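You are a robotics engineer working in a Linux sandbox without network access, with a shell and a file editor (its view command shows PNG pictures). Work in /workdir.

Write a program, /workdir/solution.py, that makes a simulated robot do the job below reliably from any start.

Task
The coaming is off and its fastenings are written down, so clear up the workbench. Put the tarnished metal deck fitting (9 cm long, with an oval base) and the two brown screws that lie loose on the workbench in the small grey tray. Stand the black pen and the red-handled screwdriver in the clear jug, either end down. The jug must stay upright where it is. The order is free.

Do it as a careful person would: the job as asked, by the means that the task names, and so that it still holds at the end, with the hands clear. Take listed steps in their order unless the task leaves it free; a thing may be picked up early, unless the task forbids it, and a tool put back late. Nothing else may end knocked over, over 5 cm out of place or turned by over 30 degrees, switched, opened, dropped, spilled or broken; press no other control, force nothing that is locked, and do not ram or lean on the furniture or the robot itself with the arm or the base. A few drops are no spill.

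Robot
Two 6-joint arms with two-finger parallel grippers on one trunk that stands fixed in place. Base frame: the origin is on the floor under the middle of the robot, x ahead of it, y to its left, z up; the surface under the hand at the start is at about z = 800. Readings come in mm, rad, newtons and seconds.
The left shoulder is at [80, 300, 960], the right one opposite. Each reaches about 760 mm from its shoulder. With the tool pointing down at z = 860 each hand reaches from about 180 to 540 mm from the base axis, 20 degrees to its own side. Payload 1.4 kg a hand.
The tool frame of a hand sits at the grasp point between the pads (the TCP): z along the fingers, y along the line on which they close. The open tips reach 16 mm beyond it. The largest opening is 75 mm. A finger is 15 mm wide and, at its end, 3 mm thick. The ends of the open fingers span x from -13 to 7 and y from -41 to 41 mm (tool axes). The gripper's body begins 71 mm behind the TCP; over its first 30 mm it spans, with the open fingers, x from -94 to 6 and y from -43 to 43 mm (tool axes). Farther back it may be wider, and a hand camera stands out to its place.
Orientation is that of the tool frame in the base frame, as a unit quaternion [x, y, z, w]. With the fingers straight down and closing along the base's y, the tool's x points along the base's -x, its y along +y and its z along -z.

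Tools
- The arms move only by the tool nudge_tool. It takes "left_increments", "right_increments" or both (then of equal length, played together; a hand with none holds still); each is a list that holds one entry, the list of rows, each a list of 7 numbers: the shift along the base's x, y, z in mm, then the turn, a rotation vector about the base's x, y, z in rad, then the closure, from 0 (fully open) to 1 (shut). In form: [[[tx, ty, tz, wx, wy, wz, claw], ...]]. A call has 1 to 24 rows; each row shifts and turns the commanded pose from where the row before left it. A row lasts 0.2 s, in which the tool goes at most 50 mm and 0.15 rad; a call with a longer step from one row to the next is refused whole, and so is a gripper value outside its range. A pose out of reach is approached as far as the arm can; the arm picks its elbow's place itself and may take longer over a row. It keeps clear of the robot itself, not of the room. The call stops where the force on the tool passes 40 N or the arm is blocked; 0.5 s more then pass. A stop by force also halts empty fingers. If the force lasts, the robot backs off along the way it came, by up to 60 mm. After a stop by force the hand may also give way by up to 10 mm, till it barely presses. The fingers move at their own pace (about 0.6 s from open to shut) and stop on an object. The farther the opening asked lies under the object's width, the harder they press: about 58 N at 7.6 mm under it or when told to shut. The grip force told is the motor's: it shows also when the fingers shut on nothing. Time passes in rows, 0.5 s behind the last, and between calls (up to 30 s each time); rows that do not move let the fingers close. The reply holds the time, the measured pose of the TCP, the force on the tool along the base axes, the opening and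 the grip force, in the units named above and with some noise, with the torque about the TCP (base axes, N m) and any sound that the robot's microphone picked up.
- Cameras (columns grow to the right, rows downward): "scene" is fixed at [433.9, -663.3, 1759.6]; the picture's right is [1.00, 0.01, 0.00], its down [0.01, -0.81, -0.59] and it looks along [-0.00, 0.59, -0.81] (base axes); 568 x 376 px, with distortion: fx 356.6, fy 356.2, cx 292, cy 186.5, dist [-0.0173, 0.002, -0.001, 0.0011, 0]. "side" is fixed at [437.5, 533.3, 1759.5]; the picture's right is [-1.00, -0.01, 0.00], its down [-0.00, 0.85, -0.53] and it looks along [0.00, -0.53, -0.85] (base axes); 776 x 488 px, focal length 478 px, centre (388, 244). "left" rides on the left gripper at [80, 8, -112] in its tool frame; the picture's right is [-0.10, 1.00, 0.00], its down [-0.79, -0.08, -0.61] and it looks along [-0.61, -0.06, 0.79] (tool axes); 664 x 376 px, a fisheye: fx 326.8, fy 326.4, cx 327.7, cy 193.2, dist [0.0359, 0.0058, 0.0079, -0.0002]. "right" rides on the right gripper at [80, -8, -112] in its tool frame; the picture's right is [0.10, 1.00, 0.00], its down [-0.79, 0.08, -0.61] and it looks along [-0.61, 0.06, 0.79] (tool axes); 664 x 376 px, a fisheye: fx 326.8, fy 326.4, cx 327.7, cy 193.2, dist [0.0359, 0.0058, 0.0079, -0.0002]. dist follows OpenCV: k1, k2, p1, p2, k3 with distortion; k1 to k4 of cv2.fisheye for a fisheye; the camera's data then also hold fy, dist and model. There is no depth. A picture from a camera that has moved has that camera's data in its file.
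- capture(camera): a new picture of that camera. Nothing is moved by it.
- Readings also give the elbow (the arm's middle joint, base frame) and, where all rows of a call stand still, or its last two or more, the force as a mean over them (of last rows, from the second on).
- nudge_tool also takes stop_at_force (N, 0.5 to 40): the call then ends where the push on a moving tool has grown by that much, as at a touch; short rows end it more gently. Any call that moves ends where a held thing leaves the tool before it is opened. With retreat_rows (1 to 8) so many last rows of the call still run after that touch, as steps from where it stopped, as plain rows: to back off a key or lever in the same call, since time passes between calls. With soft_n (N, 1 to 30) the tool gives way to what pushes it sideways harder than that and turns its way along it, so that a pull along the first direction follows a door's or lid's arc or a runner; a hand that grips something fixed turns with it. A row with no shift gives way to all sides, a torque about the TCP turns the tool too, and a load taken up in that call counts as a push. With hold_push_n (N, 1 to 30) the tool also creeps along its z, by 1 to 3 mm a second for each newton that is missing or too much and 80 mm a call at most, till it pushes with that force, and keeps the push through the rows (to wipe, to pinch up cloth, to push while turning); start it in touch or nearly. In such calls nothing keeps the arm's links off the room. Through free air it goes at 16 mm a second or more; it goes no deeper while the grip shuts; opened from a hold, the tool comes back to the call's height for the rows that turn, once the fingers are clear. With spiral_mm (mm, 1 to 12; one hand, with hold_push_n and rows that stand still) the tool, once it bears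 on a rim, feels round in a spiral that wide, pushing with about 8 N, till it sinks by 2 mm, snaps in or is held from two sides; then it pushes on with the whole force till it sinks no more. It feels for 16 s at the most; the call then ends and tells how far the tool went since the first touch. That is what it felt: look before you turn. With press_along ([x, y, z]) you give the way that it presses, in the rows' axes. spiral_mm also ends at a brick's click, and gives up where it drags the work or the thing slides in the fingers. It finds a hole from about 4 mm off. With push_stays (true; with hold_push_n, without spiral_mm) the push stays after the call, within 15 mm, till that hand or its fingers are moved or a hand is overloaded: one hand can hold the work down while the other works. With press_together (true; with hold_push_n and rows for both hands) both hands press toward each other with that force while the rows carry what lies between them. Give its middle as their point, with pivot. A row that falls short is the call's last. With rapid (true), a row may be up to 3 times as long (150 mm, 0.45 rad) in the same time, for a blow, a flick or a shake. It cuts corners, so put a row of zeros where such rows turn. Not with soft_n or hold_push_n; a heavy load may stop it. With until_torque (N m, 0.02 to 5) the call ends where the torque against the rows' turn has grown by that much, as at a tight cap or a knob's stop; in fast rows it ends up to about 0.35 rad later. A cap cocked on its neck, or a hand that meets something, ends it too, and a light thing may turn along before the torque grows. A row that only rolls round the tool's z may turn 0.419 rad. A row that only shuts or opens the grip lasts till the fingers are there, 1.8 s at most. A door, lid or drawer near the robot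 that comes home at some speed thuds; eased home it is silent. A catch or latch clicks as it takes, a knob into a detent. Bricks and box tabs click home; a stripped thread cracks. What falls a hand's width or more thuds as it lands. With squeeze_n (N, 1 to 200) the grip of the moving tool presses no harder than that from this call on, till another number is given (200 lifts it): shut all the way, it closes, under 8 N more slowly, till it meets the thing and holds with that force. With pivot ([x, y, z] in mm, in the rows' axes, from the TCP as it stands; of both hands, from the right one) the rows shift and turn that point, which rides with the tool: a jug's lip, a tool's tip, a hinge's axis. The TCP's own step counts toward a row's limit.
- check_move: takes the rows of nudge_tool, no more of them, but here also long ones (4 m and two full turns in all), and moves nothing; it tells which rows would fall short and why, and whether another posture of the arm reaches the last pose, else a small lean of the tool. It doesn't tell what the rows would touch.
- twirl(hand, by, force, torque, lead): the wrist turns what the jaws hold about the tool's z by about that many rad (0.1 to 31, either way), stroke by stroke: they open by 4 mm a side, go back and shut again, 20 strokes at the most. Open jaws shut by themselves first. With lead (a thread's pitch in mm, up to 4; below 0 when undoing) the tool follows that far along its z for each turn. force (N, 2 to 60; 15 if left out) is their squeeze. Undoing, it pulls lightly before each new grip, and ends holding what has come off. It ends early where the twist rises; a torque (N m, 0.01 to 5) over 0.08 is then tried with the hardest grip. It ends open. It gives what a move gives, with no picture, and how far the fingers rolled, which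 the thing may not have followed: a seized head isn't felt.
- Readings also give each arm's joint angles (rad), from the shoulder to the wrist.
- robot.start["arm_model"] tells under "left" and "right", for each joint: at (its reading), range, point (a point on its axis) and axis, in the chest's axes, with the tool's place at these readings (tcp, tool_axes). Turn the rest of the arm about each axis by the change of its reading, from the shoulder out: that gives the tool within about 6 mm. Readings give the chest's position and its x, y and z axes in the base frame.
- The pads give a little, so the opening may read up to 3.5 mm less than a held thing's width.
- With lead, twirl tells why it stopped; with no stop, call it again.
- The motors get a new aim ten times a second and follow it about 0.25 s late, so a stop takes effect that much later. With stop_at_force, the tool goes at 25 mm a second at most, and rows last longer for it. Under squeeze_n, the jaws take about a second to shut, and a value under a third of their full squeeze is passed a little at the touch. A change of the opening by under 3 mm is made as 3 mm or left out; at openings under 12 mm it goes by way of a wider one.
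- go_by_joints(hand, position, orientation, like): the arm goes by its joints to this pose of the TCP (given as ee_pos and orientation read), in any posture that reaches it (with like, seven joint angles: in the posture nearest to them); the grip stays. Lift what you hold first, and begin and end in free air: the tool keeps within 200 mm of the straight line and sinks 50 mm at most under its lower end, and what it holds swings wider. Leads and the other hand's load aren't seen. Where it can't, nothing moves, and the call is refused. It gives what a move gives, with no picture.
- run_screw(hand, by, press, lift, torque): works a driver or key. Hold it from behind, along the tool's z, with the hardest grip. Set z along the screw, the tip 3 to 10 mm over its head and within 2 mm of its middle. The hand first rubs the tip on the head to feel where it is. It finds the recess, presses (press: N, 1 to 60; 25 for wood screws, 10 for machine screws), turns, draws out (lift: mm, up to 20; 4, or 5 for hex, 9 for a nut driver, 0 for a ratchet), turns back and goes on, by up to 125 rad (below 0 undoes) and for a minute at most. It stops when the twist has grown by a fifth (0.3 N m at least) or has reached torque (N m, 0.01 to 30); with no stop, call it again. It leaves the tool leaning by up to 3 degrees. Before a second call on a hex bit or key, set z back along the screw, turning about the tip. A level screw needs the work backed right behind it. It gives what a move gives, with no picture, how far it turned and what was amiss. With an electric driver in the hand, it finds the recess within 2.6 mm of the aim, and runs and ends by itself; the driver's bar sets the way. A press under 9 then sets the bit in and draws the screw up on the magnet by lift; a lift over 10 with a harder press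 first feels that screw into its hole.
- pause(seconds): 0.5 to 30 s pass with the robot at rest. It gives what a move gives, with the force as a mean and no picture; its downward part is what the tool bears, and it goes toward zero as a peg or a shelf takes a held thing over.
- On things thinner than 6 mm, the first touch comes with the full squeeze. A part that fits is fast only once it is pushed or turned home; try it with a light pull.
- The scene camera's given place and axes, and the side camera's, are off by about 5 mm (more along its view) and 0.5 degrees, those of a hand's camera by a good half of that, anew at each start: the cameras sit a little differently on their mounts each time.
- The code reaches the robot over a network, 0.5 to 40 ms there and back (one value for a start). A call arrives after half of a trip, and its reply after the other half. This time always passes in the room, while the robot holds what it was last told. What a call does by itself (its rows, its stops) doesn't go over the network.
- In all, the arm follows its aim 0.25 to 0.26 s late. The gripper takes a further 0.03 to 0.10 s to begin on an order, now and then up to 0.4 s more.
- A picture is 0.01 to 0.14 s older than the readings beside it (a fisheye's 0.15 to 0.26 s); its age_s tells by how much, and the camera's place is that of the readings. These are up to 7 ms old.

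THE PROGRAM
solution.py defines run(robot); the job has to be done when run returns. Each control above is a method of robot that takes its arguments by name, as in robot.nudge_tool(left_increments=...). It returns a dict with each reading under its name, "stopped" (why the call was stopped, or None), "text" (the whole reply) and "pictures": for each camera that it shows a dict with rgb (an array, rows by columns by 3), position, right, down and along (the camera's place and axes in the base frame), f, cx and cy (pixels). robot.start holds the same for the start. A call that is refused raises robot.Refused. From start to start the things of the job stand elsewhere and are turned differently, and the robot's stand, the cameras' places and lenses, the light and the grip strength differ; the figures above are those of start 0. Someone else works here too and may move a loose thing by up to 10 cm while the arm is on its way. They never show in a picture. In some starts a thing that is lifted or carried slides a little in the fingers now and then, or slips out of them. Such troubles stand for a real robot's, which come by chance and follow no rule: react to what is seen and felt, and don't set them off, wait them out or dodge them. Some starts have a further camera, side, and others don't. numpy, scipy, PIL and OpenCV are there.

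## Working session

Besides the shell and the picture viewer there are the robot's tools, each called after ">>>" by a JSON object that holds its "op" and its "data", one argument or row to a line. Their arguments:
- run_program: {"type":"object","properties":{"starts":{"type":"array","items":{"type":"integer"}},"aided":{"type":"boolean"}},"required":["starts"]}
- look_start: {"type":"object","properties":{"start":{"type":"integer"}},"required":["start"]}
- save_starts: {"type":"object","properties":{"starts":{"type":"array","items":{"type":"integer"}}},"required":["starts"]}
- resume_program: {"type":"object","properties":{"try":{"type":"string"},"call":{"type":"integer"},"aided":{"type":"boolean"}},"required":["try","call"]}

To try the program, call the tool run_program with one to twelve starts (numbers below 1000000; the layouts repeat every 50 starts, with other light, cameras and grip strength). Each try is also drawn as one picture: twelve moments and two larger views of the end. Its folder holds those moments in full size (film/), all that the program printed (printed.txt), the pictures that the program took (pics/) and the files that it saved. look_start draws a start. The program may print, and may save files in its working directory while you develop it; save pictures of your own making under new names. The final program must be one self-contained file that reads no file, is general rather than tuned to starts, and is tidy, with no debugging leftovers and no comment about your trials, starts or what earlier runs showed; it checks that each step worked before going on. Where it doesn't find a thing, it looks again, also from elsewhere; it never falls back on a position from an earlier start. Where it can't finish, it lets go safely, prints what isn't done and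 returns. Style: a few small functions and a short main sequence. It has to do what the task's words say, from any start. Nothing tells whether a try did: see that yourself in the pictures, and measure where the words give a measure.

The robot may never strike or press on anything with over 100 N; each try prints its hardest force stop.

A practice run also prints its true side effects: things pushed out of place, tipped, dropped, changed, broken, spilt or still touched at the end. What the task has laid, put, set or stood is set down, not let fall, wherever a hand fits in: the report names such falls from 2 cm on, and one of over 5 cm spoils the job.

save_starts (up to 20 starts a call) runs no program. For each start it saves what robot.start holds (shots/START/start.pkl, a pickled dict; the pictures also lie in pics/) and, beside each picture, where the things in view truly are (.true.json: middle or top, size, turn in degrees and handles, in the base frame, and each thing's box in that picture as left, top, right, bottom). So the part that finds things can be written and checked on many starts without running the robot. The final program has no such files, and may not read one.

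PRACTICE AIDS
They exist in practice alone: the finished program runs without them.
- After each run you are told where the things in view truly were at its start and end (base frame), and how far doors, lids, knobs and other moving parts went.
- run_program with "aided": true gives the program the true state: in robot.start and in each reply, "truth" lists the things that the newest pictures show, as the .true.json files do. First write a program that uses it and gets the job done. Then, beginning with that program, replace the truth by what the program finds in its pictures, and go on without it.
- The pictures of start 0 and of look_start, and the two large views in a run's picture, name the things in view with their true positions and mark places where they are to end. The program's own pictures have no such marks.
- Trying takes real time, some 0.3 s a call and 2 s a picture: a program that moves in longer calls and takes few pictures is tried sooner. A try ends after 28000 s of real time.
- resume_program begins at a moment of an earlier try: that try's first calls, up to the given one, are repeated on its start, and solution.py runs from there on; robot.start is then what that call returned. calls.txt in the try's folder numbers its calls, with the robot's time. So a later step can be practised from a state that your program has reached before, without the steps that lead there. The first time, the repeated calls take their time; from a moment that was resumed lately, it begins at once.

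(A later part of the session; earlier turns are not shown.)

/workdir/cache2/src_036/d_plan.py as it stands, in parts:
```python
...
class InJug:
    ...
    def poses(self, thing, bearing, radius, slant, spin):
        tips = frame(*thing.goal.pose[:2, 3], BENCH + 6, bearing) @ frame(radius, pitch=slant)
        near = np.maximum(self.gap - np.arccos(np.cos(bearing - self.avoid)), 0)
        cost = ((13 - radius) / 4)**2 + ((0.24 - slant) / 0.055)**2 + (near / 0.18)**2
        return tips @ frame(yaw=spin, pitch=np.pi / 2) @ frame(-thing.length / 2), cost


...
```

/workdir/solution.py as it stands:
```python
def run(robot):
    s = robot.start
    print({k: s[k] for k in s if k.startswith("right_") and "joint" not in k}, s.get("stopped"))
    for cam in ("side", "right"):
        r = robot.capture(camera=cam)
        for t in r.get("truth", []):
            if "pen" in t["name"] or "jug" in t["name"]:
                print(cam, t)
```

>>> {"op": "resume_program", "data": {
  "try": "037_start40",
  "call": 170,
  "aided": true
}}

```text
start 40: the program ran to its end; ended at 333 s after 2 calls; force stops 0; side effects: none; picture: runs/038_start40/film.png
truly, at the start (base frame, mm): red screwdriver middle [577.0, -363.0, 813.0], turned -3.0 degrees; measuring jug middle [595.0, -100.0, 872.0], turned 0.0 degrees; black pen middle [629.0, -283.0, 806.0], turned -154.0 degrees; old bronze screw middle [512.0, -7.0, 805.0], turned -78.0 degrees; screw tray middle [566.0, 195.0, 816.0], turned -11.0 degrees; old bronze screw middle [440.0, 164.0, 805.0], turned 69.0 degrees; fairlead middle [621.0, 48.0, 820.0], turned -167.0 degrees; wooden wedge middle [620.0, 290.0, 809.0], turned -180.0 degrees; wooden wedge middle [620.0, 336.0, 809.0],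 turned -180.0 degrees; wooden wedge middle [620.0, 382.0, 809.0], turned -180.0 degrees; spare pack release button middle [523.0, -440.0, 825.0], slid to -0.0 (shut 0.0, open 4.0); battery pack middle [580.0, -440.0, 822.0], turned 180.0 degrees; battery charger middle [610.0, -585.0, 824.0], turned 90.0 degrees; battery charger plug middle [595.0, -748.0, 875.0], turned -180.0 degrees; battery charger cord middle [608.0, -707.0, 811.0]; aft toe rail middle [738.0, 243.0, 819.0], turned 90.0 degrees
truly, at the end (base frame, mm): red screwdriver middle [577.0, -363.0, 813.0], turned -3.0 degrees; measuring jug middle [595.0, -100.0, 872.0], turned 0.0 degrees; black pen middle [379.0, -428.0, 805.0], turned 59.0 degrees; old bronze screw middle [529.0, 115.0, 807.0], turned -14.0 degrees; screw tray middle [562.0, 128.0, 816.0], turned -14.0 degrees; old bronze screw middle [529.0, 128.0, 808.0], turned -10.0 degrees; fairlead middle [570.0, 129.0, 824.0], turned 133.0 degrees; spare pack release button middle [523.0, -440.0, 825.0], slid to -0.0 (shut 0.0, open 4.0); battery pack middle [580.0, -440.0, 822.0], turned 180.0 degrees; battery charger middle [610.0, -585.0, 824.0], turned 90.0 degrees; forward toe rail middle [738.0, -402.0, 819.0], turned 90.0 degrees; wooden wedge middle [620.0, 382.0, 809.0], turned -180.0 degrees; wooden wedge middle [620.0, 336.0, 809.0], turned -180.0 degrees; battery charger cord middle [608.0, -707.0, 811.0]; wooden wedge middle [620.0, 290.0, 809.0], turned -180.0 degrees; battery charger plug middle [595.0, -748.0, 875.0], turned -180.0 degrees
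truly, parts that move: spare pack release button slides from 0 (shut) to 4 (open) mm: -0 at the start, -0 to -0 on the way, -0 at the end
{'right_ee_pos': [410.6, -375.4, 812.3], 'right_orientation': [-0.558, 0.814, -0.077, -0.14], 'right_ft_force': [-1.9, 0.0, 4.0], 'right_mean force': [-1.6, -0.54, 3.99], 'right_wrist_torque': [0.07, -0.02, -0.02], 'right_gripper_width': 17.0, 'right_grip_force': 0.6, 'right_elbow': [247.1, -295.0, 1164.0]} None
side {'name': 'measuring jug', 'centre': [595.0, -100.0, 872.0], 'size': [173.0, 120.0, 145.0], 'yaw': 0.0, 'tilt': 0, 'foot_top_z': [800.0, 945.0], 'handles': [[675.0, -100.0, 880.0]]}
side {'name': 'black pen', 'centre': [379.0, -428.0, 805.0], 'size': [132.0, 14.0, 11.0], 'yaw': 59.0, 'tilt': 34, 'foot_top_z': [797.0, 814.0]}
right {'name': 'measuring jug', 'centre': [595.0, -100.0, 872.0], 'size': [173.0, 120.0, 145.0], 'yaw': 0.0, 'tilt': 0, 'foot_top_z': [800.0, 945.0], 'handles': [[675.0, -100.0, 880.0]]}
right {'name': 'black pen', 'centre': [379.0, -428.0, 805.0], 'size': [132.0, 14.0, 11.0], 'yaw': 59.0, 'tilt': 34, 'foot_top_z': [797.0, 814.0]}
```

>>> {"op": "resume_program", "data": {
  "try": "037_start40",
  "call": 182,
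  "aided": true
}}

```text
start 40: the program ran to its end; ended at 358 s after 2 calls; force stops 0; side effects: pen is still touched; picture: runs/039_start40/film.png
truly, at the start (base frame, mm): red screwdriver middle [577.0, -363.0, 813.0], turned -3.0 degrees; measuring jug middle [595.0, -100.0, 872.0], turned 0.0 degrees; black pen middle [629.0, -283.0, 806.0], turned -154.0 degrees; old bronze screw middle [512.0, -7.0, 805.0], turned -78.0 degrees; screw tray middle [566.0, 195.0, 816.0], turned -11.0 degrees; old bronze screw middle [440.0, 164.0, 805.0], turned 69.0 degrees; fairlead middle [621.0, 48.0, 820.0], turned -167.0 degrees; wooden wedge middle [620.0, 290.0, 809.0], turned -180.0 degrees; wooden wedge middle [620.0, 336.0, 809.0], turned -180.0 degrees; wooden wedge middle [620.0, 382.0, 809.0], turned -180.0 degrees; spare pack release button middle [523.0, -440.0, 825.0], slid to -0.0 (shut 0.0, open 4.0); battery pack middle [580.0, -440.0, 822.0], turned 180.0 degrees; battery charger middle [610.0, -585.0, 824.0], turned 90.0 degrees; battery charger plug middle [595.0, -748.0, 875.0], turned -180.0 degrees; battery charger cord middle [608.0, -707.0, 811.0]; aft toe rail middle [738.0, 243.0, 819.0], turned 90.0 degrees
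truly, at the end (base frame, mm): red screwdriver middle [577.0, -363.0, 813.0], turned -3.0 degrees; measuring jug middle [595.0, -100.0, 872.0], turned 0.0 degrees; black pen middle [586.0, -85.0, 868.0], turned 65.0 degrees; old bronze screw middle [529.0, 115.0, 807.0], turned -14.0 degrees; screw tray middle [562.0, 128.0, 816.0], turned -14.0 degrees; old bronze screw middle [529.0, 128.0, 808.0], turned -10.0 degrees; fairlead middle [570.0, 129.0, 824.0], turned 133.0 degrees; long screwdriver middle [795.0, -31.0, 813.0], turned -92.0 degrees; forward toe rail middle [738.0, -402.0, 819.0], turned 90.0 degrees; wooden wedge middle [620.0, 382.0, 809.0], turned -180.0 degrees; aft toe rail middle [738.0, 243.0, 819.0], turned 90.0 degrees; battery pack middle [580.0, -440.0, 822.0], turned 180.0 degrees; spare pack release button middle [523.0, -440.0, 825.0], slid to -0.0 (shut 0.0, open 4.0); wooden wedge middle [620.0, 336.0, 809.0], turned -180.0 degrees; wooden wedge middle [620.0, 290.0, 809.0], turned -180.0 degrees; rubber mallet middle [845.0, -440.0, 825.0], turned 93.0 degrees
truly, parts that move: spare pack release button slides from 0 (shut) to 4 (open) mm: -0 at the start, -0 to -0 on the way, -0 at the end
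{'right_ee_pos': [587.5, -79.9, 938.8], 'right_orientation': [-0.466, 0.724, 0.237, 0.45], 'right_ft_force': [-0.6, -0.3, 4.1], 'right_mean force': [0.55, -0.79, 4.6], 'right_wrist_torque': [-0.11, 0.22, -0.03], 'right_gripper_width': 10.2, 'right_grip_force': 53.1, 'right_elbow': [231.1, -258.0, 1173.0]} None
side {'name': 'measuring jug', 'centre': [595.0, -100.0, 872.0], 'size': [173.0, 120.0, 145.0], 'yaw': 0.0, 'tilt': 0, 'foot_top_z': [800.0, 945.0], 'handles': [[675.0, -100.0, 880.0]]}
side {'name': 'black pen', 'centre': [586.0, -85.0, 868.0], 'size': [132.0, 14.0, 11.0], 'yaw': 65.0, 'tilt': 82, 'foot_top_z': [802.0, 934.0]}
right {'name': 'measuring jug', 'centre': [595.0, -100.0, 872.0], 'size': [173.0, 120.0, 145.0], 'yaw': 0.0, 'tilt': 0, 'foot_top_z': [800.0, 945.0], 'handles': [[675.0, -100.0, 880.0]]}
right {'name': 'black pen', 'centre': [586.0, -85.0, 868.0], 'size': [132.0, 14.0, 11.0], 'yaw': 65.0, 'tilt': 82, 'foot_top_z': [802.0, 934.0]}
```

>>> {"op": "resume_program", "data": {
  "try": "037_start40",
  "call": 184,
  "aided": true
}}

```text
start 40: the program ran to its end; ended at 361 s after 2 calls; force stops 0; side effects: none; picture: runs/040_start40/film.png
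truly, at the start (base frame, mm): red screwdriver middle [577.0, -363.0, 813.0], turned -3.0 degrees; measuring jug middle [595.0, -100.0, 872.0], turned 0.0 degrees; black pen middle [629.0, -283.0, 806.0], turned -154.0 degrees; old bronze screw middle [512.0, -7.0, 805.0], turned -78.0 degrees; screw tray middle [566.0, 195.0, 816.0], turned -11.0 degrees; old bronze screw middle [440.0, 164.0, 805.0], turned 69.0 degrees; fairlead middle [621.0, 48.0, 820.0], turned -167.0 degrees; wooden wedge middle [620.0, 290.0, 809.0], turned -180.0 degrees; wooden wedge middle [620.0, 336.0, 809.0], turned -180.0 degrees; wooden wedge middle [620.0, 382.0, 809.0], turned -180.0 degrees; spare pack release button middle [523.0, -440.0, 825.0], slid to -0.0 (shut 0.0, open 4.0); battery pack middle [580.0, -440.0, 822.0], turned 180.0 degrees; battery charger middle [610.0, -585.0, 824.0], turned 90.0 degrees; battery charger plug middle [595.0, -748.0, 875.0], turned -180.0 degrees; battery charger cord middle [608.0, -707.0, 811.0]; aft toe rail middle [738.0, 243.0, 819.0], turned 90.0 degrees
truly, at the end (base frame, mm): red screwdriver middle [577.0, -363.0, 813.0], turned -3.0 degrees; measuring jug middle [595.0, -100.0, 872.0], turned 0.0 degrees; black pen middle [578.0, -96.0, 850.0], turned 63.0 degrees; old bronze screw middle [529.0, 115.0, 807.0], turned -14.0 degrees; screw tray middle [562.0, 128.0, 816.0], turned -14.0 degrees; old bronze screw middle [529.0, 128.0, 808.0], turned -10.0 degrees; fairlead middle [570.0, 129.0, 824.0], turned 133.0 degrees; long screwdriver middle [795.0, -31.0, 813.0], turned -92.0 degrees; forward toe rail middle [738.0, -402.0, 819.0], turned 90.0 degrees; aft toe rail middle [738.0, 243.0, 819.0], turned 90.0 degrees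; wooden wedge middle [620.0, 382.0, 809.0], turned -180.0 degrees; battery pack middle [580.0, -440.0, 822.0], turned 180.0 degrees; spare pack release button middle [523.0, -440.0, 825.0], slid to -0.0 (shut 0.0, open 4.0); wooden wedge middle [620.0, 336.0, 809.0], turned -180.0 degrees; wooden wedge middle [620.0, 290.0, 809.0], turned -180.0 degrees; rubber mallet middle [845.0, -440.0, 825.0], turned 93.0 degrees
truly, parts that move: spare pack release button slides from 0 (shut) to 4 (open) mm: -0 at the start, -0 to -0 on the way, -0 at the end
{'right_ee_pos': [589.1, -80.6, 938.9], 'right_orientation': [-0.464, 0.73, 0.238, 0.442], 'right_ft_force': [-4.2, -0.4, -0.4], 'right_mean force': [-4.73, -1.09, -0.42], 'right_wrist_torque': [0.06, -0.02, 0.0], 'right_gripper_width': 24.1, 'right_grip_force': 0.0, 'right_elbow': [234.1, -257.0, 1170.0]} None
side {'name': 'measuring jug', 'centre': [595.0, -100.0, 872.0], 'size': [173.0, 120.0, 145.0], 'yaw': 0.0, 'tilt': 0, 'foot_top_z': [800.0, 945.0], 'handles': [[675.0, -100.0, 880.0]]}
side {'name': 'black pen', 'centre': [578.0, -96.0, 850.0], 'size': [132.0, 14.0, 11.0], 'yaw': 63.0, 'tilt': 64, 'foot_top_z': [797.0, 902.0]}
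right {'name': 'measuring jug', 'centre': [595.0, -100.0, 872.0], 'size': [173.0, 120.0, 145.0], 'yaw': 0.0, 'tilt': 0, 'foot_top_z': [800.0, 945.0], 'handles': [[675.0, -100.0, 880.0]]}
right {'name': 'black pen', 'centre': [578.0, -96.0, 850.0], 'size': [132.0, 14.0, 11.0], 'yaw': 63.0, 'tilt': 64, 'foot_top_z': [797.0, 902.0]}
```

```bash
cd /workdir; sed -i 's|cost = ((13 - radius) / 4)\*\*2 + ((0.24 - slant) / 0.055)\*\*2|cost = ((15.5 - radius) / 4)**2 + ((0.22 - slant) / 0.055)**2|' src/d_plan.py; ./build.sh final; diff solution.py cache2/solution_037.py
```

```text
664c664
<         cost = ((15.5 - radius) / 4)**2 + ((0.22 - slant) / 0.055)**2 + (near / 0.18)**2
---
>         cost = ((13 - radius) / 4)**2 + ((0.24 - slant) / 0.055)**2 + (near / 0.18)**2
```

>>> {"op": "run_program", "data": {
  "starts": [540,548,546,532,534,536,538,539,552,559,583,565],
  "aided": false
}}

```text
start 540: the program ran to its end; ended at 471 s after 264 calls; force stops 0; side effects: none; picture: runs/041_start540/film.png
truly, at the start (base frame, mm): red screwdriver middle [577.0, -363.0, 813.0], turned -3.0 degrees; measuring jug middle [595.0, -100.0, 872.0], turned 0.0 degrees; black pen middle [629.0, -283.0, 806.0], turned -154.0 degrees; old bronze screw middle [512.0, -7.0, 805.0], turned -78.0 degrees; screw tray middle [566.0, 195.0, 816.0], turned -11.0 degrees; old bronze screw middle [440.0, 164.0, 805.0], turned 69.0 degrees; fairlead middle [621.0, 48.0, 820.0], turned -167.0 degrees; wooden wedge middle [620.0, 290.0, 809.0], turned -180.0 degrees; wooden wedge middle [620.0, 336.0, 809.0], turned -180.0 degrees; wooden wedge middle [620.0, 382.0, 809.0], turned -180.0 degrees; spare pack release button middle [523.0, -440.0, 825.0], slid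 to -0.0 (shut 0.0, open 4.0); battery pack middle [580.0, -440.0, 822.0], turned 180.0 degrees; battery charger middle [610.0, -585.0, 824.0], turned 90.0 degrees; battery charger plug middle [595.0, -748.0, 875.0], turned -180.0 degrees; battery charger cord middle [608.0, -707.0, 811.0]; aft toe rail middle [738.0, 243.0, 819.0], turned 90.0 degrees
truly, at the end (base frame, mm): red screwdriver middle [608.0, -113.0, 870.0], turned 152.0 degrees; measuring jug middle [595.0, -100.0, 872.0], turned 0.0 degrees; black pen middle [591.0, -70.0, 868.0], turned 64.0 degrees; old bronze screw middle [540.0, 188.0, 813.0], turned -28.0 degrees; screw tray middle [568.0, 194.0, 816.0], turned -10.0 degrees; fairlead middle [586.0, 194.0, 824.0], turned 158.0 degrees; spare pack release button middle [523.0, -440.0, 825.0], slid to -0.0 (shut 0.0, open 4.0); battery pack middle [580.0, -440.0, 822.0], turned 180.0 degrees; wooden wedge middle [620.0, 382.0, 809.0], turned -180.0 degrees; wooden wedge middle [620.0, 336.0, 809.0], turned -180.0 degrees; wooden wedge middle [620.0, 290.0, 809.0], turned -180.0 degrees; battery charger middle [610.0, -585.0, 824.0], turned 90.0 degrees; battery charger plug middle [595.0, -748.0, 875.0], turned -180.0 degrees
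truly, parts that move: spare pack release button slides from 0 (shut) to 4 (open) mm: -0 at the start, -0 to -0 on the way, -0 at the end
the pen has slipped out

start 548: the program ran to its end; ended at 454 s after 256 calls; force stops 0; side effects: none; picture: runs/041_start548/film.png
truly, at the start (base frame, mm): red screwdriver middle [439.0, -288.0, 813.0], turned -60.0 degrees; measuring jug middle [645.0, -50.0, 872.0], turned 0.0 degrees; black pen middle [633.0, -137.0, 806.0], turned -2.0 degrees; old bronze screw middle [586.0, 87.0, 805.0], turned -62.0 degrees; screw tray middle [493.0, 319.0, 816.0], turned -21.0 degrees; old bronze screw middle [521.0, 94.0, 805.0], turned 125.0 degrees; fairlead middle [666.0, 99.0, 820.0], turned -172.0 degrees; spare pack release button middle [573.0, -390.0, 825.0], slid to -0.0 (shut 0.0, open 4.0); battery pack middle [630.0, -390.0, 822.0], turned 180.0 degrees; wooden wedge middle [670.0, 340.0, 809.0], turned -180.0 degrees; wooden wedge middle [670.0, 386.0, 809.0], turned -180.0 degrees; wooden wedge middle [670.0, 432.0, 809.0], turned -180.0 degrees; battery charger middle [660.0, -535.0, 824.0], turned 90.0 degrees; aft toe rail middle [788.0, 293.0, 819.0], turned 90.0 degrees; forward toe rail middle [788.0, -352.0, 819.0], turned 90.0 degrees
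truly, at the end (base frame, mm): red screwdriver middle [658.0, -51.0, 869.0], turned -177.0 degrees; measuring jug middle [645.0, -50.0, 872.0], turned 0.0 degrees; black pen middle [649.0, -23.0, 868.0], turned 52.0 degrees; old bronze screw middle [447.0, 318.0, 807.0], turned 77.0 degrees; screw tray middle [489.0, 319.0, 816.0], turned -21.0 degrees; old bronze screw middle [481.0, 302.0, 810.0], turned 95.0 degrees; fairlead middle [506.0, 318.0, 829.0], turned 163.0 degrees; spare pack release button middle [573.0, -390.0, 825.0], slid to -0.0 (shut 0.0, open 4.0); battery pack middle [630.0, -390.0, 822.0], turned 180.0 degrees; wooden wedge middle [670.0, 432.0, 809.0], turned -180.0 degrees; wooden wedge middle [670.0, 386.0, 809.0], turned -180.0 degrees; wooden wedge middle [670.0, 340.0, 809.0], turned -180.0 degrees; battery charger middle [660.0, -535.0, 824.0], turned 90.0 degrees
truly, parts that move: spare pack release button slides from 0 (shut) to 4 (open) mm: -0 at the start, -0 to -0 on the way, -0 at the end
the screwdriver isn't in the fingers

start 546: the program ran to its end; ended at 388 s after 217 calls; force stops 0; side effects: none; picture: runs/041_start546/film.png
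truly, at the start (base frame, mm): red screwdriver middle [464.0, -244.0, 813.0], turned -21.0 degrees; measuring jug middle [595.0, -50.0, 872.0], turned 0.0 degrees; black pen middle [650.0, -205.0, 806.0], turned -108.0 degrees; old bronze screw middle [529.0, 104.0, 805.0], turned -116.0 degrees; screw tray middle [569.0, 231.0, 816.0], turned -97.0 degrees; old bronze screw middle [394.0, 140.0, 805.0], turned -64.0 degrees; fairlead middle [654.0, 87.0, 820.0], turned 129.0 degrees; spare pack release button middle [523.0, -390.0, 825.0], slid to -0.0 (shut 0.0, open 4.0); battery pack middle [580.0, -390.0, 822.0], turned 180.0 degrees; wooden wedge middle [620.0, 340.0, 809.0], turned -180.0 degrees; wooden wedge middle [620.0, 386.0, 809.0], turned -180.0 degrees; wooden wedge middle [620.0, 432.0, 809.0], turned -180.0 degrees; battery charger middle [610.0, -535.0, 824.0], turned 90.0 degrees; aft toe rail middle [738.0, 293.0, 819.0], turned 90.0 degrees; forward toe rail middle [738.0, -352.0, 819.0], turned 90.0 degrees; sanding block middle [805.0, 310.0, 815.0], turned 92.0 degrees
truly, at the end (base frame, mm): red screwdriver middle [606.0, -54.0, 869.0], turned 175.0 degrees; measuring jug middle [594.0, -50.0, 872.0], turned 0.0 degrees; black pen middle [589.0, -18.0, 868.0], turned 59.0 degrees; old bronze screw middle [561.0, 263.0, 808.0], turned 173.0 degrees; screw tray middle [569.0, 231.0, 816.0], turned -97.0 degrees; old bronze screw middle [557.0, 277.0, 807.0], turned -12.0 degrees; fairlead middle [579.0, 233.0, 824.0], turned -131.0 degrees; spare pack release button middle [523.0, -390.0, 825.0], slid to -0.0 (shut 0.0, open 4.0); battery pack middle [580.0, -390.0, 822.0], turned 180.0 degrees; wooden wedge middle [620.0, 432.0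, 809.0], turned -180.0 degrees; wooden wedge middle [620.0, 386.0, 809.0], turned -180.0 degrees; battery charger middle [610.0, -535.0, 824.0], turned 90.0 degrees; wooden wedge middle [620.0, 340.0, 809.0], turned -180.0 degrees; battery charger plug middle [595.0, -698.0, 875.0], turned -180.0 degrees; battery charger cord middle [608.0, -657.0, 811.0]
truly, parts that move: spare pack release button slides from 0 (shut) to 4 (open) mm: -0 at the start, -0 to -0 on the way, -0 at the end

start 532: the program ran to its end; ended at 333 s after 195 calls; force stops 0; side effects: none; picture: runs/041_start532/film.png
truly, at the start (base frame, mm): red screwdriver middle [337.0, -195.0, 813.0], turned -146.0 degrees; measuring jug middle [610.0, -174.0, 872.0], turned -71.0 degrees; black pen middle [467.0, -115.0, 806.0], turned 102.0 degrees; old bronze screw middle [383.0, 204.0, 805.0], turned -78.0 degrees; screw tray middle [545.0, 257.0, 816.0], turned -176.0 degrees; old bronze screw middle [308.0, 221.0, 805.0], turned 72.0 degrees; fairlead middle [593.0, 112.0, 820.0], turned -51.0 degrees; spare pack release button middle [523.0, -390.0, 825.0], slid to -0.0 (shut 0.0, open 4.0); battery pack middle [580.0, -390.0, 822.0], turned 180.0 degrees; wooden wedge middle [620.0, 340.0, 809.0], turned -180.0 degrees; wooden wedge middle [620.0, 386.0, 809.0], turned -180.0 degrees; wooden wedge middle [620.0, 432.0, 809.0], turned -180.0 degrees; battery charger middle [610.0, -535.0, 824.0], turned 90.0 degrees; aft toe rail middle [738.0, 293.0, 819.0], turned 90.0 degrees; forward toe rail middle [738.0, -352.0, 819.0], turned 90.0 degrees; sanding block middle [805.0, 310.0, 815.0], turned 92.0 degrees
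truly, at the end (base frame, mm): red screwdriver middle [630.0, -170.0, 869.0], turned 160.0 degrees; measuring jug middle [610.0, -174.0, 872.0], turned -71.0 degrees; black pen middle [617.0, -130.0, 868.0], turned 60.0 degrees; old bronze screw middle [570.0, 274.0, 807.0], turned -93.0 degrees; screw tray middle [545.0, 254.0, 816.0], turned -175.0 degrees; old bronze screw middle [584.0, 271.0, 808.0], turned -93.0 degrees; fairlead middle [541.0, 248.0, 824.0], turned -24.0 degrees; spare pack release button middle [523.0, -390.0, 825.0], slid to -0.0 (shut 0.0, open 4.0); battery pack middle [580.0, -390.0, 822.0], turned 180.0 degrees; wooden wedge middle [620.0, 432.0, 809.0], turned -180.0 degrees; wooden wedge middle [620.0, 386.0, 809.0], turned -180.0 degrees; battery charger middle [610.0, -535.0, 824.0], turned 90.0 degrees; wooden wedge middle [620.0, 340.0, 809.0], turned -180.0 degrees; battery charger plug middle [595.0, -698.0, 875.0], turned -180.0 degrees; battery charger cord middle [608.0, -657.0, 811.0]
truly, parts that move: spare pack release button slides from 0 (shut) to 4 (open) mm: -0 at the start, -0 to -0 on the way, -0 at the end; sheet winch turns from 0 (shut) to 360 (open) degrees: 0 at the start, 0 to 0 on the way, 0 at the end

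start 534: the program ran to its end; ended at 368 s after 215 calls; force stops 0; side effects: none; picture: runs/041_start534/film.png
truly, at the start (base frame, mm): red screwdriver middle [362.0, -103.0, 813.0], turned 129.0 degrees; measuring jug middle [595.0, -100.0, 872.0], turned 0.0 degrees; black pen middle [625.0, -315.0, 806.0], turned -143.0 degrees; old bronze screw middle [396.0, 28.0, 805.0], turned 121.0 degrees; screw tray middle [468.0, 247.0, 816.0], turned 60.0 degrees; old bronze screw middle [404.0, 139.0, 805.0], turned 145.0 degrees; fairlead middle [652.0, 148.0, 820.0], turned 36.0 degrees; spare pack release button middle [523.0, -440.0, 825.0], slid to -0.0 (shut 0.0, open 4.0); wooden wedge middle [620.0, 290.0, 809.0], turned -180.0 degrees; wooden wedge middle [620.0, 336.0, 809.0], turned -180.0 degrees; wooden wedge middle [620.0, 382.0, 809.0], turned -180.0 degrees; battery pack middle [580.0, -440.0, 822.0], turned 180.0 degrees; aft toe rail middle [738.0, 243.0, 819.0], turned 90.0 degrees; battery charger middle [610.0, -585.0, 824.0], turned 90.0 degrees; forward toe rail middle [738.0, -402.0, 819.0], turned 90.0 degrees; sanding block middle [805.0, 260.0, 815.0], turned 92.0 degrees
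truly, at the end (base frame, mm): red screwdriver middle [604.0, -109.0, 868.0], turned 162.0 degrees; measuring jug middle [595.0, -100.0, 872.0], turned 0.0 degrees; black pen middle [593.0, -71.0, 868.0], turned 73.0 degrees; old bronze screw middle [464.0, 259.0, 808.0], turned 156.0 degrees; screw tray middle [466.0, 238.0, 816.0], turned 60.0 degrees; old bronze screw middle [475.0, 277.0, 809.0], turned 146.0 degrees; fairlead middle [481.0, 236.0, 826.0], turned 49.0 degrees; spare pack release button middle [523.0, -440.0, 825.0], slid to -0.0 (shut 0.0, open 4.0); battery pack middle [580.0, -440.0, 822.0], turned 180.0 degrees; wooden wedge middle [620.0, 382.0, 809.0], turned -180.0 degrees; wooden wedge middle [620.0, 336.0, 809.0], turned -180.0 degrees; battery charger middle [610.0, -585.0, 824.0], turned 90.0 degrees; wooden wedge middle [620.0, 290.0, 809.0], turned -180.0 degrees; battery charger plug middle [595.0, -748.0, 875.0], turned -180.0 degrees
truly, parts that move: spare pack release button slides from 0 (shut) to 4 (open) mm: -0 at the start, -0 to -0 on the way, -0 at the end

start 536: the program ran to its end; ended at 461 s after 261 calls; force stops 0; side effects: none; picture: runs/041_start536/film.png
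truly, at the start (base frame, mm): red screwdriver middle [414.0, -189.0, 813.0], turned -116.0 degrees; measuring jug middle [545.0, 0.0, 872.0], turned 0.0 degrees; black pen middle [571.0, -194.0, 806.0], turned 132.0 degrees; old bronze screw middle [389.0, 46.0, 805.0], turned 12.0 degrees; screw tray middle [411.0, 279.0, 816.0], turned 159.0 degrees; old bronze screw middle [457.0, 163.0, 805.0], turned 121.0 degrees; fairlead middle [622.0, 164.0, 820.0], turned 61.0 degrees; spare pack release button middle [473.0, -340.0, 825.0], slid to -0.0 (shut 0.0, open 4.0); battery pack middle [530.0, -340.0, 822.0], turned 180.0 degrees; wooden wedge middle [570.0, 390.0, 809.0], turned -180.0 degrees; wooden wedge middle [570.0, 436.0, 809.0], turned -180.0 degrees; wooden wedge middle [570.0, 482.0, 809.0], turned -180.0 degrees; battery charger middle [560.0, -485.0, 824.0], turned 90.0 degrees; forward toe rail middle [688.0, -302.0, 819.0], turned 90.0 degrees; aft toe rail middle [688.0, 343.0, 819.0], turned 90.0 degrees; battery charger cord middle [558.0, -607.0, 811.0]
truly, at the end (base frame, mm): red screwdriver middle [531.0, -28.0, 869.0], turned 100.0 degrees; measuring jug middle [545.0, 0.0, 872.0], turned 0.0 degrees; black pen middle [564.0, 0.0, 868.0], turned -1.0 degrees; old bronze screw middle [383.0, 286.0, 809.0], turned -24.0 degrees; screw tray middle [413.0, 283.0, 816.0], turned 159.0 degrees; old bronze screw middle [379.0, 278.0, 807.0], turned 154.0 degrees; fairlead middle [423.0, 286.0, 824.0], turned 135.0 degrees; spare pack release button middle [473.0, -340.0, 825.0], slid to -0.0 (shut 0.0, open 4.0); battery pack middle [530.0, -340.0, 822.0], turned 180.0 degrees; battery charger middle [560.0, -485.0, 824.0], turned 90.0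 degrees; wooden wedge middle [570.0, 436.0, 809.0], turned -180.0 degrees; wooden wedge middle [570.0, 482.0, 809.0], turned -180.0 degrees; wooden wedge middle [570.0, 390.0, 809.0], turned -180.0 degrees; battery charger plug middle [545.0, -648.0, 875.0], turned -180.0 degrees; battery charger cord middle [558.0, -607.0, 811.0]; green extension plug middle [607.0, -702.0, 875.0], turned 90.0 degrees
truly, parts that move: spare pack release button slides from 0 (shut) to 4 (open) mm: -0 at the start, -0 to -0 on the way, -0 at the end

start 538: the program ran to its end; ended at 399 s after 231 calls; force stops 0; side effects: none; picture: runs/041_start538/film.png
truly, at the start (base frame, mm): red screwdriver middle [396.0, -193.0, 813.0], turned 115.0 degrees; measuring jug middle [545.0, -50.0, 872.0], turned 0.0 degrees; black pen middle [543.0, -203.0, 806.0], turned -150.0 degrees; old bronze screw middle [411.0, 111.0, 805.0], turned -66.0 degrees; screw tray middle [523.0, 231.0, 816.0], turned 101.0 degrees; old bronze screw middle [389.0, 276.0, 805.0], turned 45.0 degrees; fairlead middle [616.0, 81.0, 820.0], turned 141.0 degrees; spare pack release button middle [473.0, -390.0, 825.0], slid to -0.0 (shut 0.0, open 4.0); battery pack middle [530.0, -390.0, 822.0], turned 180.0 degrees; wooden wedge middle [570.0, 340.0, 809.0], turned -180.0 degrees; wooden wedge middle [570.0, 386.0, 809.0], turned -180.0 degrees; wooden wedge middle [570.0, 432.0, 809.0], turned -180.0 degrees; battery charger middle [560.0, -535.0, 824.0], turned 90.0 degrees; aft toe rail middle [688.0, 293.0, 819.0], turned 90.0 degrees; forward toe rail middle [688.0, -352.0, 819.0], turned 90.0 degrees; sanding block middle [755.0, 310.0, 815.0], turned 92.0 degrees
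truly, at the end (base frame, mm): red screwdriver middle [561.0, -56.0, 869.0], turned -160.0 degrees; measuring jug middle [545.0, -50.0, 872.0], turned 0.0 degrees; black pen middle [542.0, -21.0, 868.0], turned 70.0 degrees; old bronze screw middle [497.0, 274.0, 807.0], turned 30.0 degrees; screw tray middle [524.0, 227.0, 816.0], turned 101.0 degrees; old bronze screw middle [500.0, 255.0, 810.0], turned 12.0 degrees; fairlead middle [533.0, 216.0, 828.0], turned 105.0 degrees; spare pack release button middle [473.0, -390.0, 825.0], slid to -0.0 (shut 0.0, open 4.0); battery pack middle [530.0, -390.0, 822.0], turned 180.0 degrees; wooden wedge middle [570.0, 432.0, 809.0], turned -180.0 degrees; wooden wedge middle [570.0, 386.0, 809.0], turned -180.0 degrees; battery charger middle [560.0, -535.0, 824.0], turned 90.0 degrees; wooden wedge middle [570.0, 340.0, 809.0], turned -180.0 degrees; battery charger plug middle [545.0, -698.0, 875.0], turned -180.0 degrees; battery charger cord middle [558.0, -657.0, 811.0]
truly, parts that move: spare pack release button slides from 0 (shut) to 4 (open) mm: -0 at the start, -0 to -0 on the way, -0 at the end
the screwdriver isn't in the fingers

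start 539: the program ran to its end; ended at 445 s after 257 calls; force stops 0; side effects: none; picture: runs/041_start539/film.png
truly, at the start (base frame, mm): red screwdriver middle [384.0, -315.0, 813.0], turned -157.0 degrees; measuring jug middle [595.0, 0.0, 872.0], turned 0.0 degrees; black pen middle [549.0, -196.0, 806.0], turned -80.0 degrees; old bronze screw middle [347.0, 157.0, 805.0], turned -38.0 degrees; screw tray middle [496.0, 247.0, 816.0], turned -97.0 degrees; old bronze screw middle [404.0, 324.0, 805.0], turned 94.0 degrees; fairlead middle [644.0, 204.0, 820.0], turned 174.0 degrees; spare pack release button middle [523.0, -340.0, 825.0], slid to -0.0 (shut 0.0, open 4.0); battery pack middle [580.0, -340.0, 822.0], turned 180.0 degrees; wooden wedge middle [620.0, 390.0, 809.0], turned -180.0 degrees; wooden wedge middle [620.0, 436.0, 809.0], turned -180.0 degrees; wooden wedge middle [620.0, 482.0, 809.0], turned -180.0 degrees; battery charger middle [610.0, -485.0, 824.0], turned 90.0 degrees; forward toe rail middle [738.0, -302.0, 819.0], turned 90.0 degrees; aft toe rail middle [738.0, 343.0, 819.0], turned 90.0 degrees; battery charger cord middle [608.0, -607.0, 811.0]
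truly, at the end (base frame, mm): red screwdriver middle [602.0, -18.0, 869.0], turned 132.0 degrees; measuring jug middle [595.0, 0.0, 872.0], turned 0.0 degrees; black pen middle [592.0, 31.0, 868.0], turned 64.0 degrees; old bronze screw middle [480.0, 272.0, 807.0], turned -7.0 degrees; screw tray middle [496.0, 237.0, 816.0], turned -97.0 degrees; old bronze screw middle [478.0, 248.0, 808.0], turned 2.0 degrees; fairlead middle [509.0, 232.0, 827.0], turned 80.0 degrees; spare pack release button middle [523.0, -340.0, 825.0], slid to -0.0 (shut 0.0, open 4.0); battery pack middle [580.0, -340.0, 822.0], turned 180.0 degrees; wooden wedge middle [620.0, 436.0, 809.0], turned -180.0 degrees; wooden wedge middle [620.0, 482.0, 809.0], turned -180.0 degrees; wooden wedge middle [620.0, 390.0, 809.0], turned -180.0 degrees; battery charger middle [610.0, -485.0, 824.0], turned 90.0 degrees; battery charger plug middle [595.0, -648.0, 875.0], turned -180.0 degrees; battery charger cord middle [608.0, -607.0, 811.0]
truly, parts that move: spare pack release button slides from 0 (shut) to 4 (open) mm: -0 at the start, -0 to -0 on the way, -0 at the end
the screwdriver isn't in the fingers

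start 552: the program ran to its end; ended at 392 s after 221 calls; force stops 0; side effects: none; picture: runs/041_start552/film.png
truly, at the start (base frame, mm): red screwdriver middle [363.0, -170.0, 813.0], turned 112.0 degrees; measuring jug middle [526.0, -149.0, 872.0], turned 170.0 degrees; black pen middle [382.0, -294.0, 806.0], turned -159.0 degrees; old bronze screw middle [486.0, -55.0, 805.0], turned 2.0 degrees; screw tray middle [363.0, 163.0, 816.0], turned 53.0 degrees; old bronze screw middle [383.0, 29.0, 805.0], turned -97.0 degrees; fairlead middle [617.0, 30.0, 820.0], turned 94.0 degrees; spare pack release button middle [473.0, -440.0, 825.0], slid to -0.0 (shut 0.0, open 4.0); wooden wedge middle [570.0, 290.0, 809.0], turned -180.0 degrees; wooden wedge middle [570.0, 336.0, 809.0], turned -180.0 degrees; wooden wedge middle [570.0, 382.0, 809.0], turned -180.0 degrees; battery pack middle [530.0, -440.0, 822.0], turned 180.0 degrees; aft toe rail middle [688.0, 243.0, 819.0], turned 90.0 degrees; forward toe rail middle [688.0, -402.0, 819.0], turned 90.0 degrees; battery charger middle [560.0, -585.0, 824.0], turned 90.0 degrees; sanding block middle [755.0, 260.0, 815.0], turned 92.0 degrees
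truly, at the end (base frame, mm): red screwdriver middle [565.0, -166.0, 869.0], turned 141.0 degrees; measuring jug middle [526.0, -148.0, 872.0], turned 170.0 degrees; black pen middle [555.0, -123.0, 868.0], turned 58.0 degrees; screw tray middle [361.0, 160.0, 816.0], turned 53.0 degrees; fairlead middle [359.0, 182.0, 831.0], turned -122.0 degrees; spare pack release button middle [473.0, -440.0, 825.0], slid to -0.0 (shut 0.0, open 4.0); battery pack middle [530.0, -440.0, 822.0], turned 180.0 degrees; wooden wedge middle [570.0, 382.0, 809.0], turned -180.0 degrees; wooden wedge middle [570.0, 336.0, 809.0], turned -180.0 degrees; battery charger middle [560.0, -585.0, 824.0], turned 90.0 degrees; wooden wedge middle [570.0, 290.0, 809.0], turned -180.0 degrees; battery charger plug middle [545.0, -748.0, 875.0], turned -180.0 degrees; battery charger cord middle [558.0, -707.0, 811.0]; forward toe rail middle [688.0, -402.0, 819.0], turned 90.0 degrees
truly, parts that move: spare pack release button slides from 0 (shut) to 4 (open) mm: -0 at the start, -0 to -0 on the way, -0 at the end

start 559: the program ran to its end; ended at 432 s after 241 calls; force stops 0; side effects: none; picture: runs/041_start559/film.png
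truly, at the start (base frame, mm): red screwdriver middle [496.0, -219.0, 813.0], turned -85.0 degrees; measuring jug middle [578.0, -17.0, 872.0], turned -98.0 degrees; black pen middle [604.0, -174.0, 806.0], turned 180.0 degrees; old bronze screw middle [385.0, 122.0, 805.0], turned 175.0 degrees; screw tray middle [480.0, 222.0, 816.0], turned -35.0 degrees; old bronze screw middle [386.0, 47.0, 805.0], turned 30.0 degrees; fairlead middle [660.0, 189.0, 820.0], turned -137.0 degrees; spare pack release button middle [523.0, -390.0, 825.0], slid to -0.0 (shut 0.0, open 4.0); battery pack middle [580.0, -390.0, 822.0], turned 180.0 degrees; wooden wedge middle [620.0, 340.0, 809.0], turned -180.0 degrees; wooden wedge middle [620.0, 386.0, 809.0], turned -180.0 degrees; wooden wedge middle [620.0, 432.0, 809.0], turned -180.0 degrees; battery charger middle [610.0, -535.0, 824.0], turned 90.0 degrees; aft toe rail middle [738.0, 293.0, 819.0], turned 90.0 degrees; forward toe rail middle [738.0, -352.0, 819.0], turned 90.0 degrees; sanding block middle [805.0, 310.0, 815.0], turned 92.0 degrees
truly, at the end (base frame, mm): red screwdriver middle [612.0, -3.0, 870.0], turned 167.0 degrees; measuring jug middle [579.0, -17.0, 872.0], turned -98.0 degrees; black pen middle [589.0, 34.0, 866.0], turned 91.0 degrees; old bronze screw middle [458.0, 239.0, 811.0], turned -125.0 degrees; screw tray middle [486.0, 222.0, 816.0], turned -36.0 degrees; old bronze screw middle [450.0, 228.0, 809.0], turned -49.0 degrees; fairlead middle [501.0, 219.0, 824.0], turned 156.0 degrees; spare pack release button middle [523.0, -390.0, 825.0], slid to -0.0 (shut 0.0, open 4.0); battery pack middle [580.0, -390.0, 822.0], turned 180.0 degrees; wooden wedge middle [620.0, 432.0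, 809.0], turned -180.0 degrees; wooden wedge middle [620.0, 386.0, 809.0], turned -180.0 degrees; battery charger middle [610.0, -535.0, 824.0], turned 90.0 degrees; wooden wedge middle [620.0, 340.0, 809.0], turned -180.0 degrees; battery charger plug middle [595.0, -698.0, 875.0], turned -180.0 degrees; battery charger cord middle [608.0, -657.0, 811.0]
truly, parts that move: spare pack release button slides from 0 (shut) to 4 (open) mm: -0 at the start, -0 to -0 on the way, -0 at the end

start 583: the program ran to its end; ended at 396 s after 231 calls; force stops 0; side effects: none; picture: runs/041_start583/film.png
truly, at the start (base frame, mm): red screwdriver middle [378.0, -311.0, 813.0], turned -106.0 degrees; measuring jug middle [519.0, -32.0, 872.0], turned -86.0 degrees; black pen middle [566.0, -220.0, 806.0], turned 25.0 degrees; old bronze screw middle [302.0, 154.0, 805.0], turned -21.0 degrees; screw tray middle [480.0, 260.0, 816.0], turned 90.0 degrees; old bronze screw middle [374.0, 177.0, 805.0], turned -132.0 degrees; fairlead middle [594.0, 276.0, 820.0], turned 132.0 degrees; spare pack release button middle [473.0, -340.0, 825.0], slid to -0.0 (shut 0.0, open 4.0); battery pack middle [530.0, -340.0, 822.0], turned 180.0 degrees; wooden wedge middle [570.0, 390.0, 809.0], turned -180.0 degrees; wooden wedge middle [570.0, 436.0, 809.0], turned -180.0 degrees; battery charger middle [560.0, -485.0, 824.0], turned 90.0 degrees; wooden wedge middle [570.0, 482.0, 809.0], turned -180.0 degrees; forward toe rail middle [688.0, -302.0, 819.0], turned 90.0 degrees; aft toe rail middle [688.0, 343.0, 819.0], turned 90.0 degrees; battery charger cord middle [558.0, -607.0, 811.0]
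truly, at the end (base frame, mm): red screwdriver middle [522.0, 11.0, 868.0], turned -111.0 degrees; measuring jug middle [519.0, -31.0, 872.0], turned -87.0 degrees; black pen middle [550.0, -25.0, 868.0], turned -8.0 degrees; old bronze screw middle [462.0, 277.0, 807.0], turned 2.0 degrees; screw tray middle [481.0, 255.0, 816.0], turned 90.0 degrees; old bronze screw middle [466.0, 291.0, 808.0], turned -178.0 degrees; fairlead middle [477.0, 246.0, 824.0], turned -128.0 degrees; spare pack release button middle [473.0, -340.0, 825.0], slid to -0.0 (shut 0.0, open 4.0); battery pack middle [530.0, -340.0, 822.0], turned 180.0 degrees; wooden wedge middle [570.0, 436.0, 809.0], turned -180.0 degrees; battery charger middle [560.0, -485.0, 824.0], turned 90.0 degrees; wooden wedge middle [570.0, 482.0, 809.0], turned -180.0 degrees; wooden wedge middle [570.0, 390.0, 809.0], turned -180.0 degrees; battery charger plug middle [545.0, -648.0, 875.0], turned -180.0 degrees; battery charger cord middle [558.0, -607.0, 811.0]; aft toe rail middle [688.0, 343.0, 819.0], turned 90.0 degrees
truly, parts that move: spare pack release button slides from 0 (shut) to 4 (open) mm: -0 at the start, -0 to -0 on the way, -0 at the end
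the pen isn't in the fingers

start 565: the program ran to its end; ended at 386 s after 217 calls; force stops 0; side effects: none; picture: runs/041_start565/film.png
truly, at the start (base frame, mm): red screwdriver middle [403.0, -255.0, 813.0], turned 10.0 degrees; measuring jug middle [549.0, -64.0, 872.0], turned -5.0 degrees; black pen middle [569.0, -308.0, 806.0], turned 91.0 degrees; old bronze screw middle [366.0, -8.0, 805.0], turned -114.0 degrees; screw tray middle [462.0, 162.0, 816.0], turned 132.0 degrees; old bronze screw middle [277.0, 151.0, 805.0], turned -104.0 degrees; fairlead middle [601.0, 167.0, 820.0], turned 100.0 degrees; spare pack release button middle [473.0, -440.0, 825.0], slid to -0.0 (shut 0.0, open 4.0); wooden wedge middle [570.0, 290.0, 809.0], turned -180.0 degrees; wooden wedge middle [570.0, 336.0, 809.0], turned -180.0 degrees; wooden wedge middle [570.0, 382.0, 809.0], turned -180.0 degrees; battery pack middle [530.0, -440.0, 822.0], turned 180.0 degrees; aft toe rail middle [688.0, 243.0, 819.0], turned 90.0 degrees; forward toe rail middle [688.0, -402.0, 819.0], turned 90.0 degrees; battery charger middle [560.0, -585.0, 824.0], turned 90.0 degrees; sanding block middle [755.0, 260.0, 815.0], turned 92.0 degrees
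truly, at the end (base frame, mm): red screwdriver middle [557.0, -76.0, 868.0], turned 165.0 degrees; measuring jug middle [549.0, -64.0, 872.0], turned -5.0 degrees; black pen middle [540.0, -36.0, 867.0], turned 70.0 degrees; old bronze screw middle [431.0, 174.0, 808.0], turned 44.0 degrees; screw tray middle [466.0, 160.0, 816.0], turned 132.0 degrees; old bronze screw middle [410.0, 164.0, 807.0], turned -41.0 degrees; fairlead middle [476.0, 153.0, 824.0], turned 101.0 degrees; battery pack middle [530.0, -440.0, 822.0], turned 180.0 degrees; wooden wedge middle [570.0, 382.0, 809.0], turned -180.0 degrees; wooden wedge middle [570.0, 336.0, 809.0], turned -180.0 degrees; battery charger middle [560.0, -585.0, 824.0], turned 90.0 degrees; wooden wedge middle [570.0, 290.0, 809.0], turned -180.0 degrees; battery charger plug middle [545.0, -748.0, 875.0], turned -180.0 degrees; battery charger cord middle [558.0, -707.0, 811.0]; forward toe rail middle [688.0, -402.0, 819.0], turned 90.0 degrees
truly, parts that move: spare pack release button slides from 0 (shut) to 4 (open) mm: -0 at the start, -0 to -0 on the way, -0 at the end
```

```bash
cd /workdir; export OMP_NUM_THREADS=1 OPENBLAS_NUM_THREADS=1; cp solution.py cache2/solution_041.py; python3 crop.py 041_start540:568,194 041_start552:361,160; for s in 540 548 538 539 583; do echo $s: $(cat runs/041_start$s/printed.txt) $(ls runs/041_start$s/pics | grep png | sed 's/.png//' | awk -F_ '$1>120' | tr '\n' ' '); done
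```

```text
540: the pen has slipped out 122_left 137_right 155_right 180_right 194_right 209_left 212_left 215_left 218_left 221_left 225_right 228_right 231_right 234_right 237_right 238_scene 239_side 243_right 258_right 272_left 275_left 278_left 281_left 284_left 287_right 291_right 294_right 297_right 300_right 301_scene 302_side
548: the screwdriver isn't in the fingers 128_left 143_right 168_right 182_right 196_right 210_right 235_right 249_right 262_left 265_left 268_left 271_left 275_left 278_right 281_right 284_right 287_right 290_right 291_scene 292_side
538: the screwdriver isn't in the fingers 123_left 137_right 164_right 180_right 195_right 210_right 224_right 237_left 241_left 244_left 247_left 250_left 253_right 256_right 260_right 263_right 266_right 267_scene 268_side
539: the screwdriver isn't in the fingers 125_left 139_right 166_right 180_right 194_right 219_left 232_left 235_left 238_left 251_left 265_left 269_left 272_left 275_left 278_left 281_right 284_right 287_right 291_right 294_right 295_scene 296_side
583: the pen isn't in the fingers 121_left 136_right 151_right 155_right 180_right 194_right 208_right 222_right 236_left 239_left 243_left 246_left 249_left 252_right 255_right 259_right 262_right 265_right 266_scene 267_side
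```

View /workdir/v/a.png

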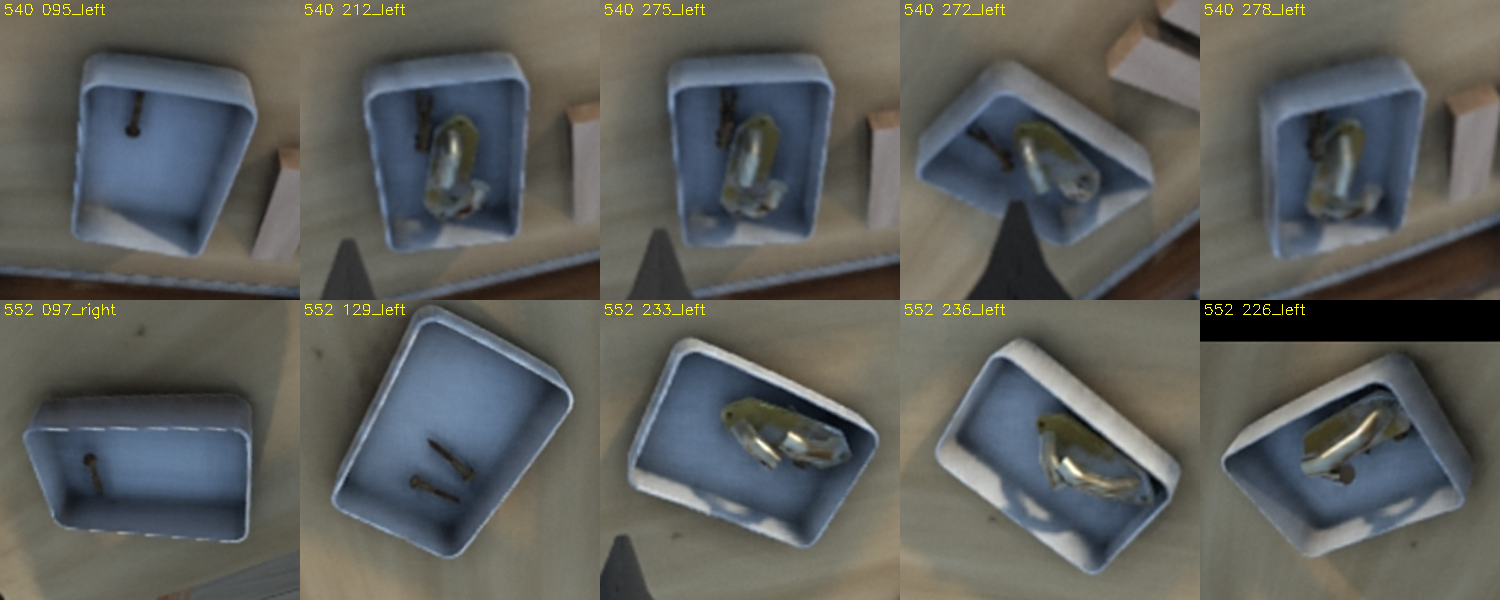

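```bash
cd /workdir; python3 - <<'E'
import cv2,numpy as np
def row(run,names):
    out=[]
    for n in names:
        im=cv2.imread(f'runs/041_start{run}/pics/{n}.png'); im=cv2.resize(im[:300,100:564],(371,240)); cv2.putText(im,f'{run} '+n,(3,14),0,.5,(0,255,255),1); out.append(im)
    return np.hstack(out)
cv2.imwrite('v/a.png',np.vstack([row(548,['196_right','210_right','235_right','249_right']),row(538,['180_right','195_right','210_right','224_right']),row(539,['219_left','232_left','238_left','251_left']),row(583,['136_right','151_right','155_right','180_right']),row(540,['137_right','155_right','180_right','194_right'])]))
E
```

```text
(no output)
```

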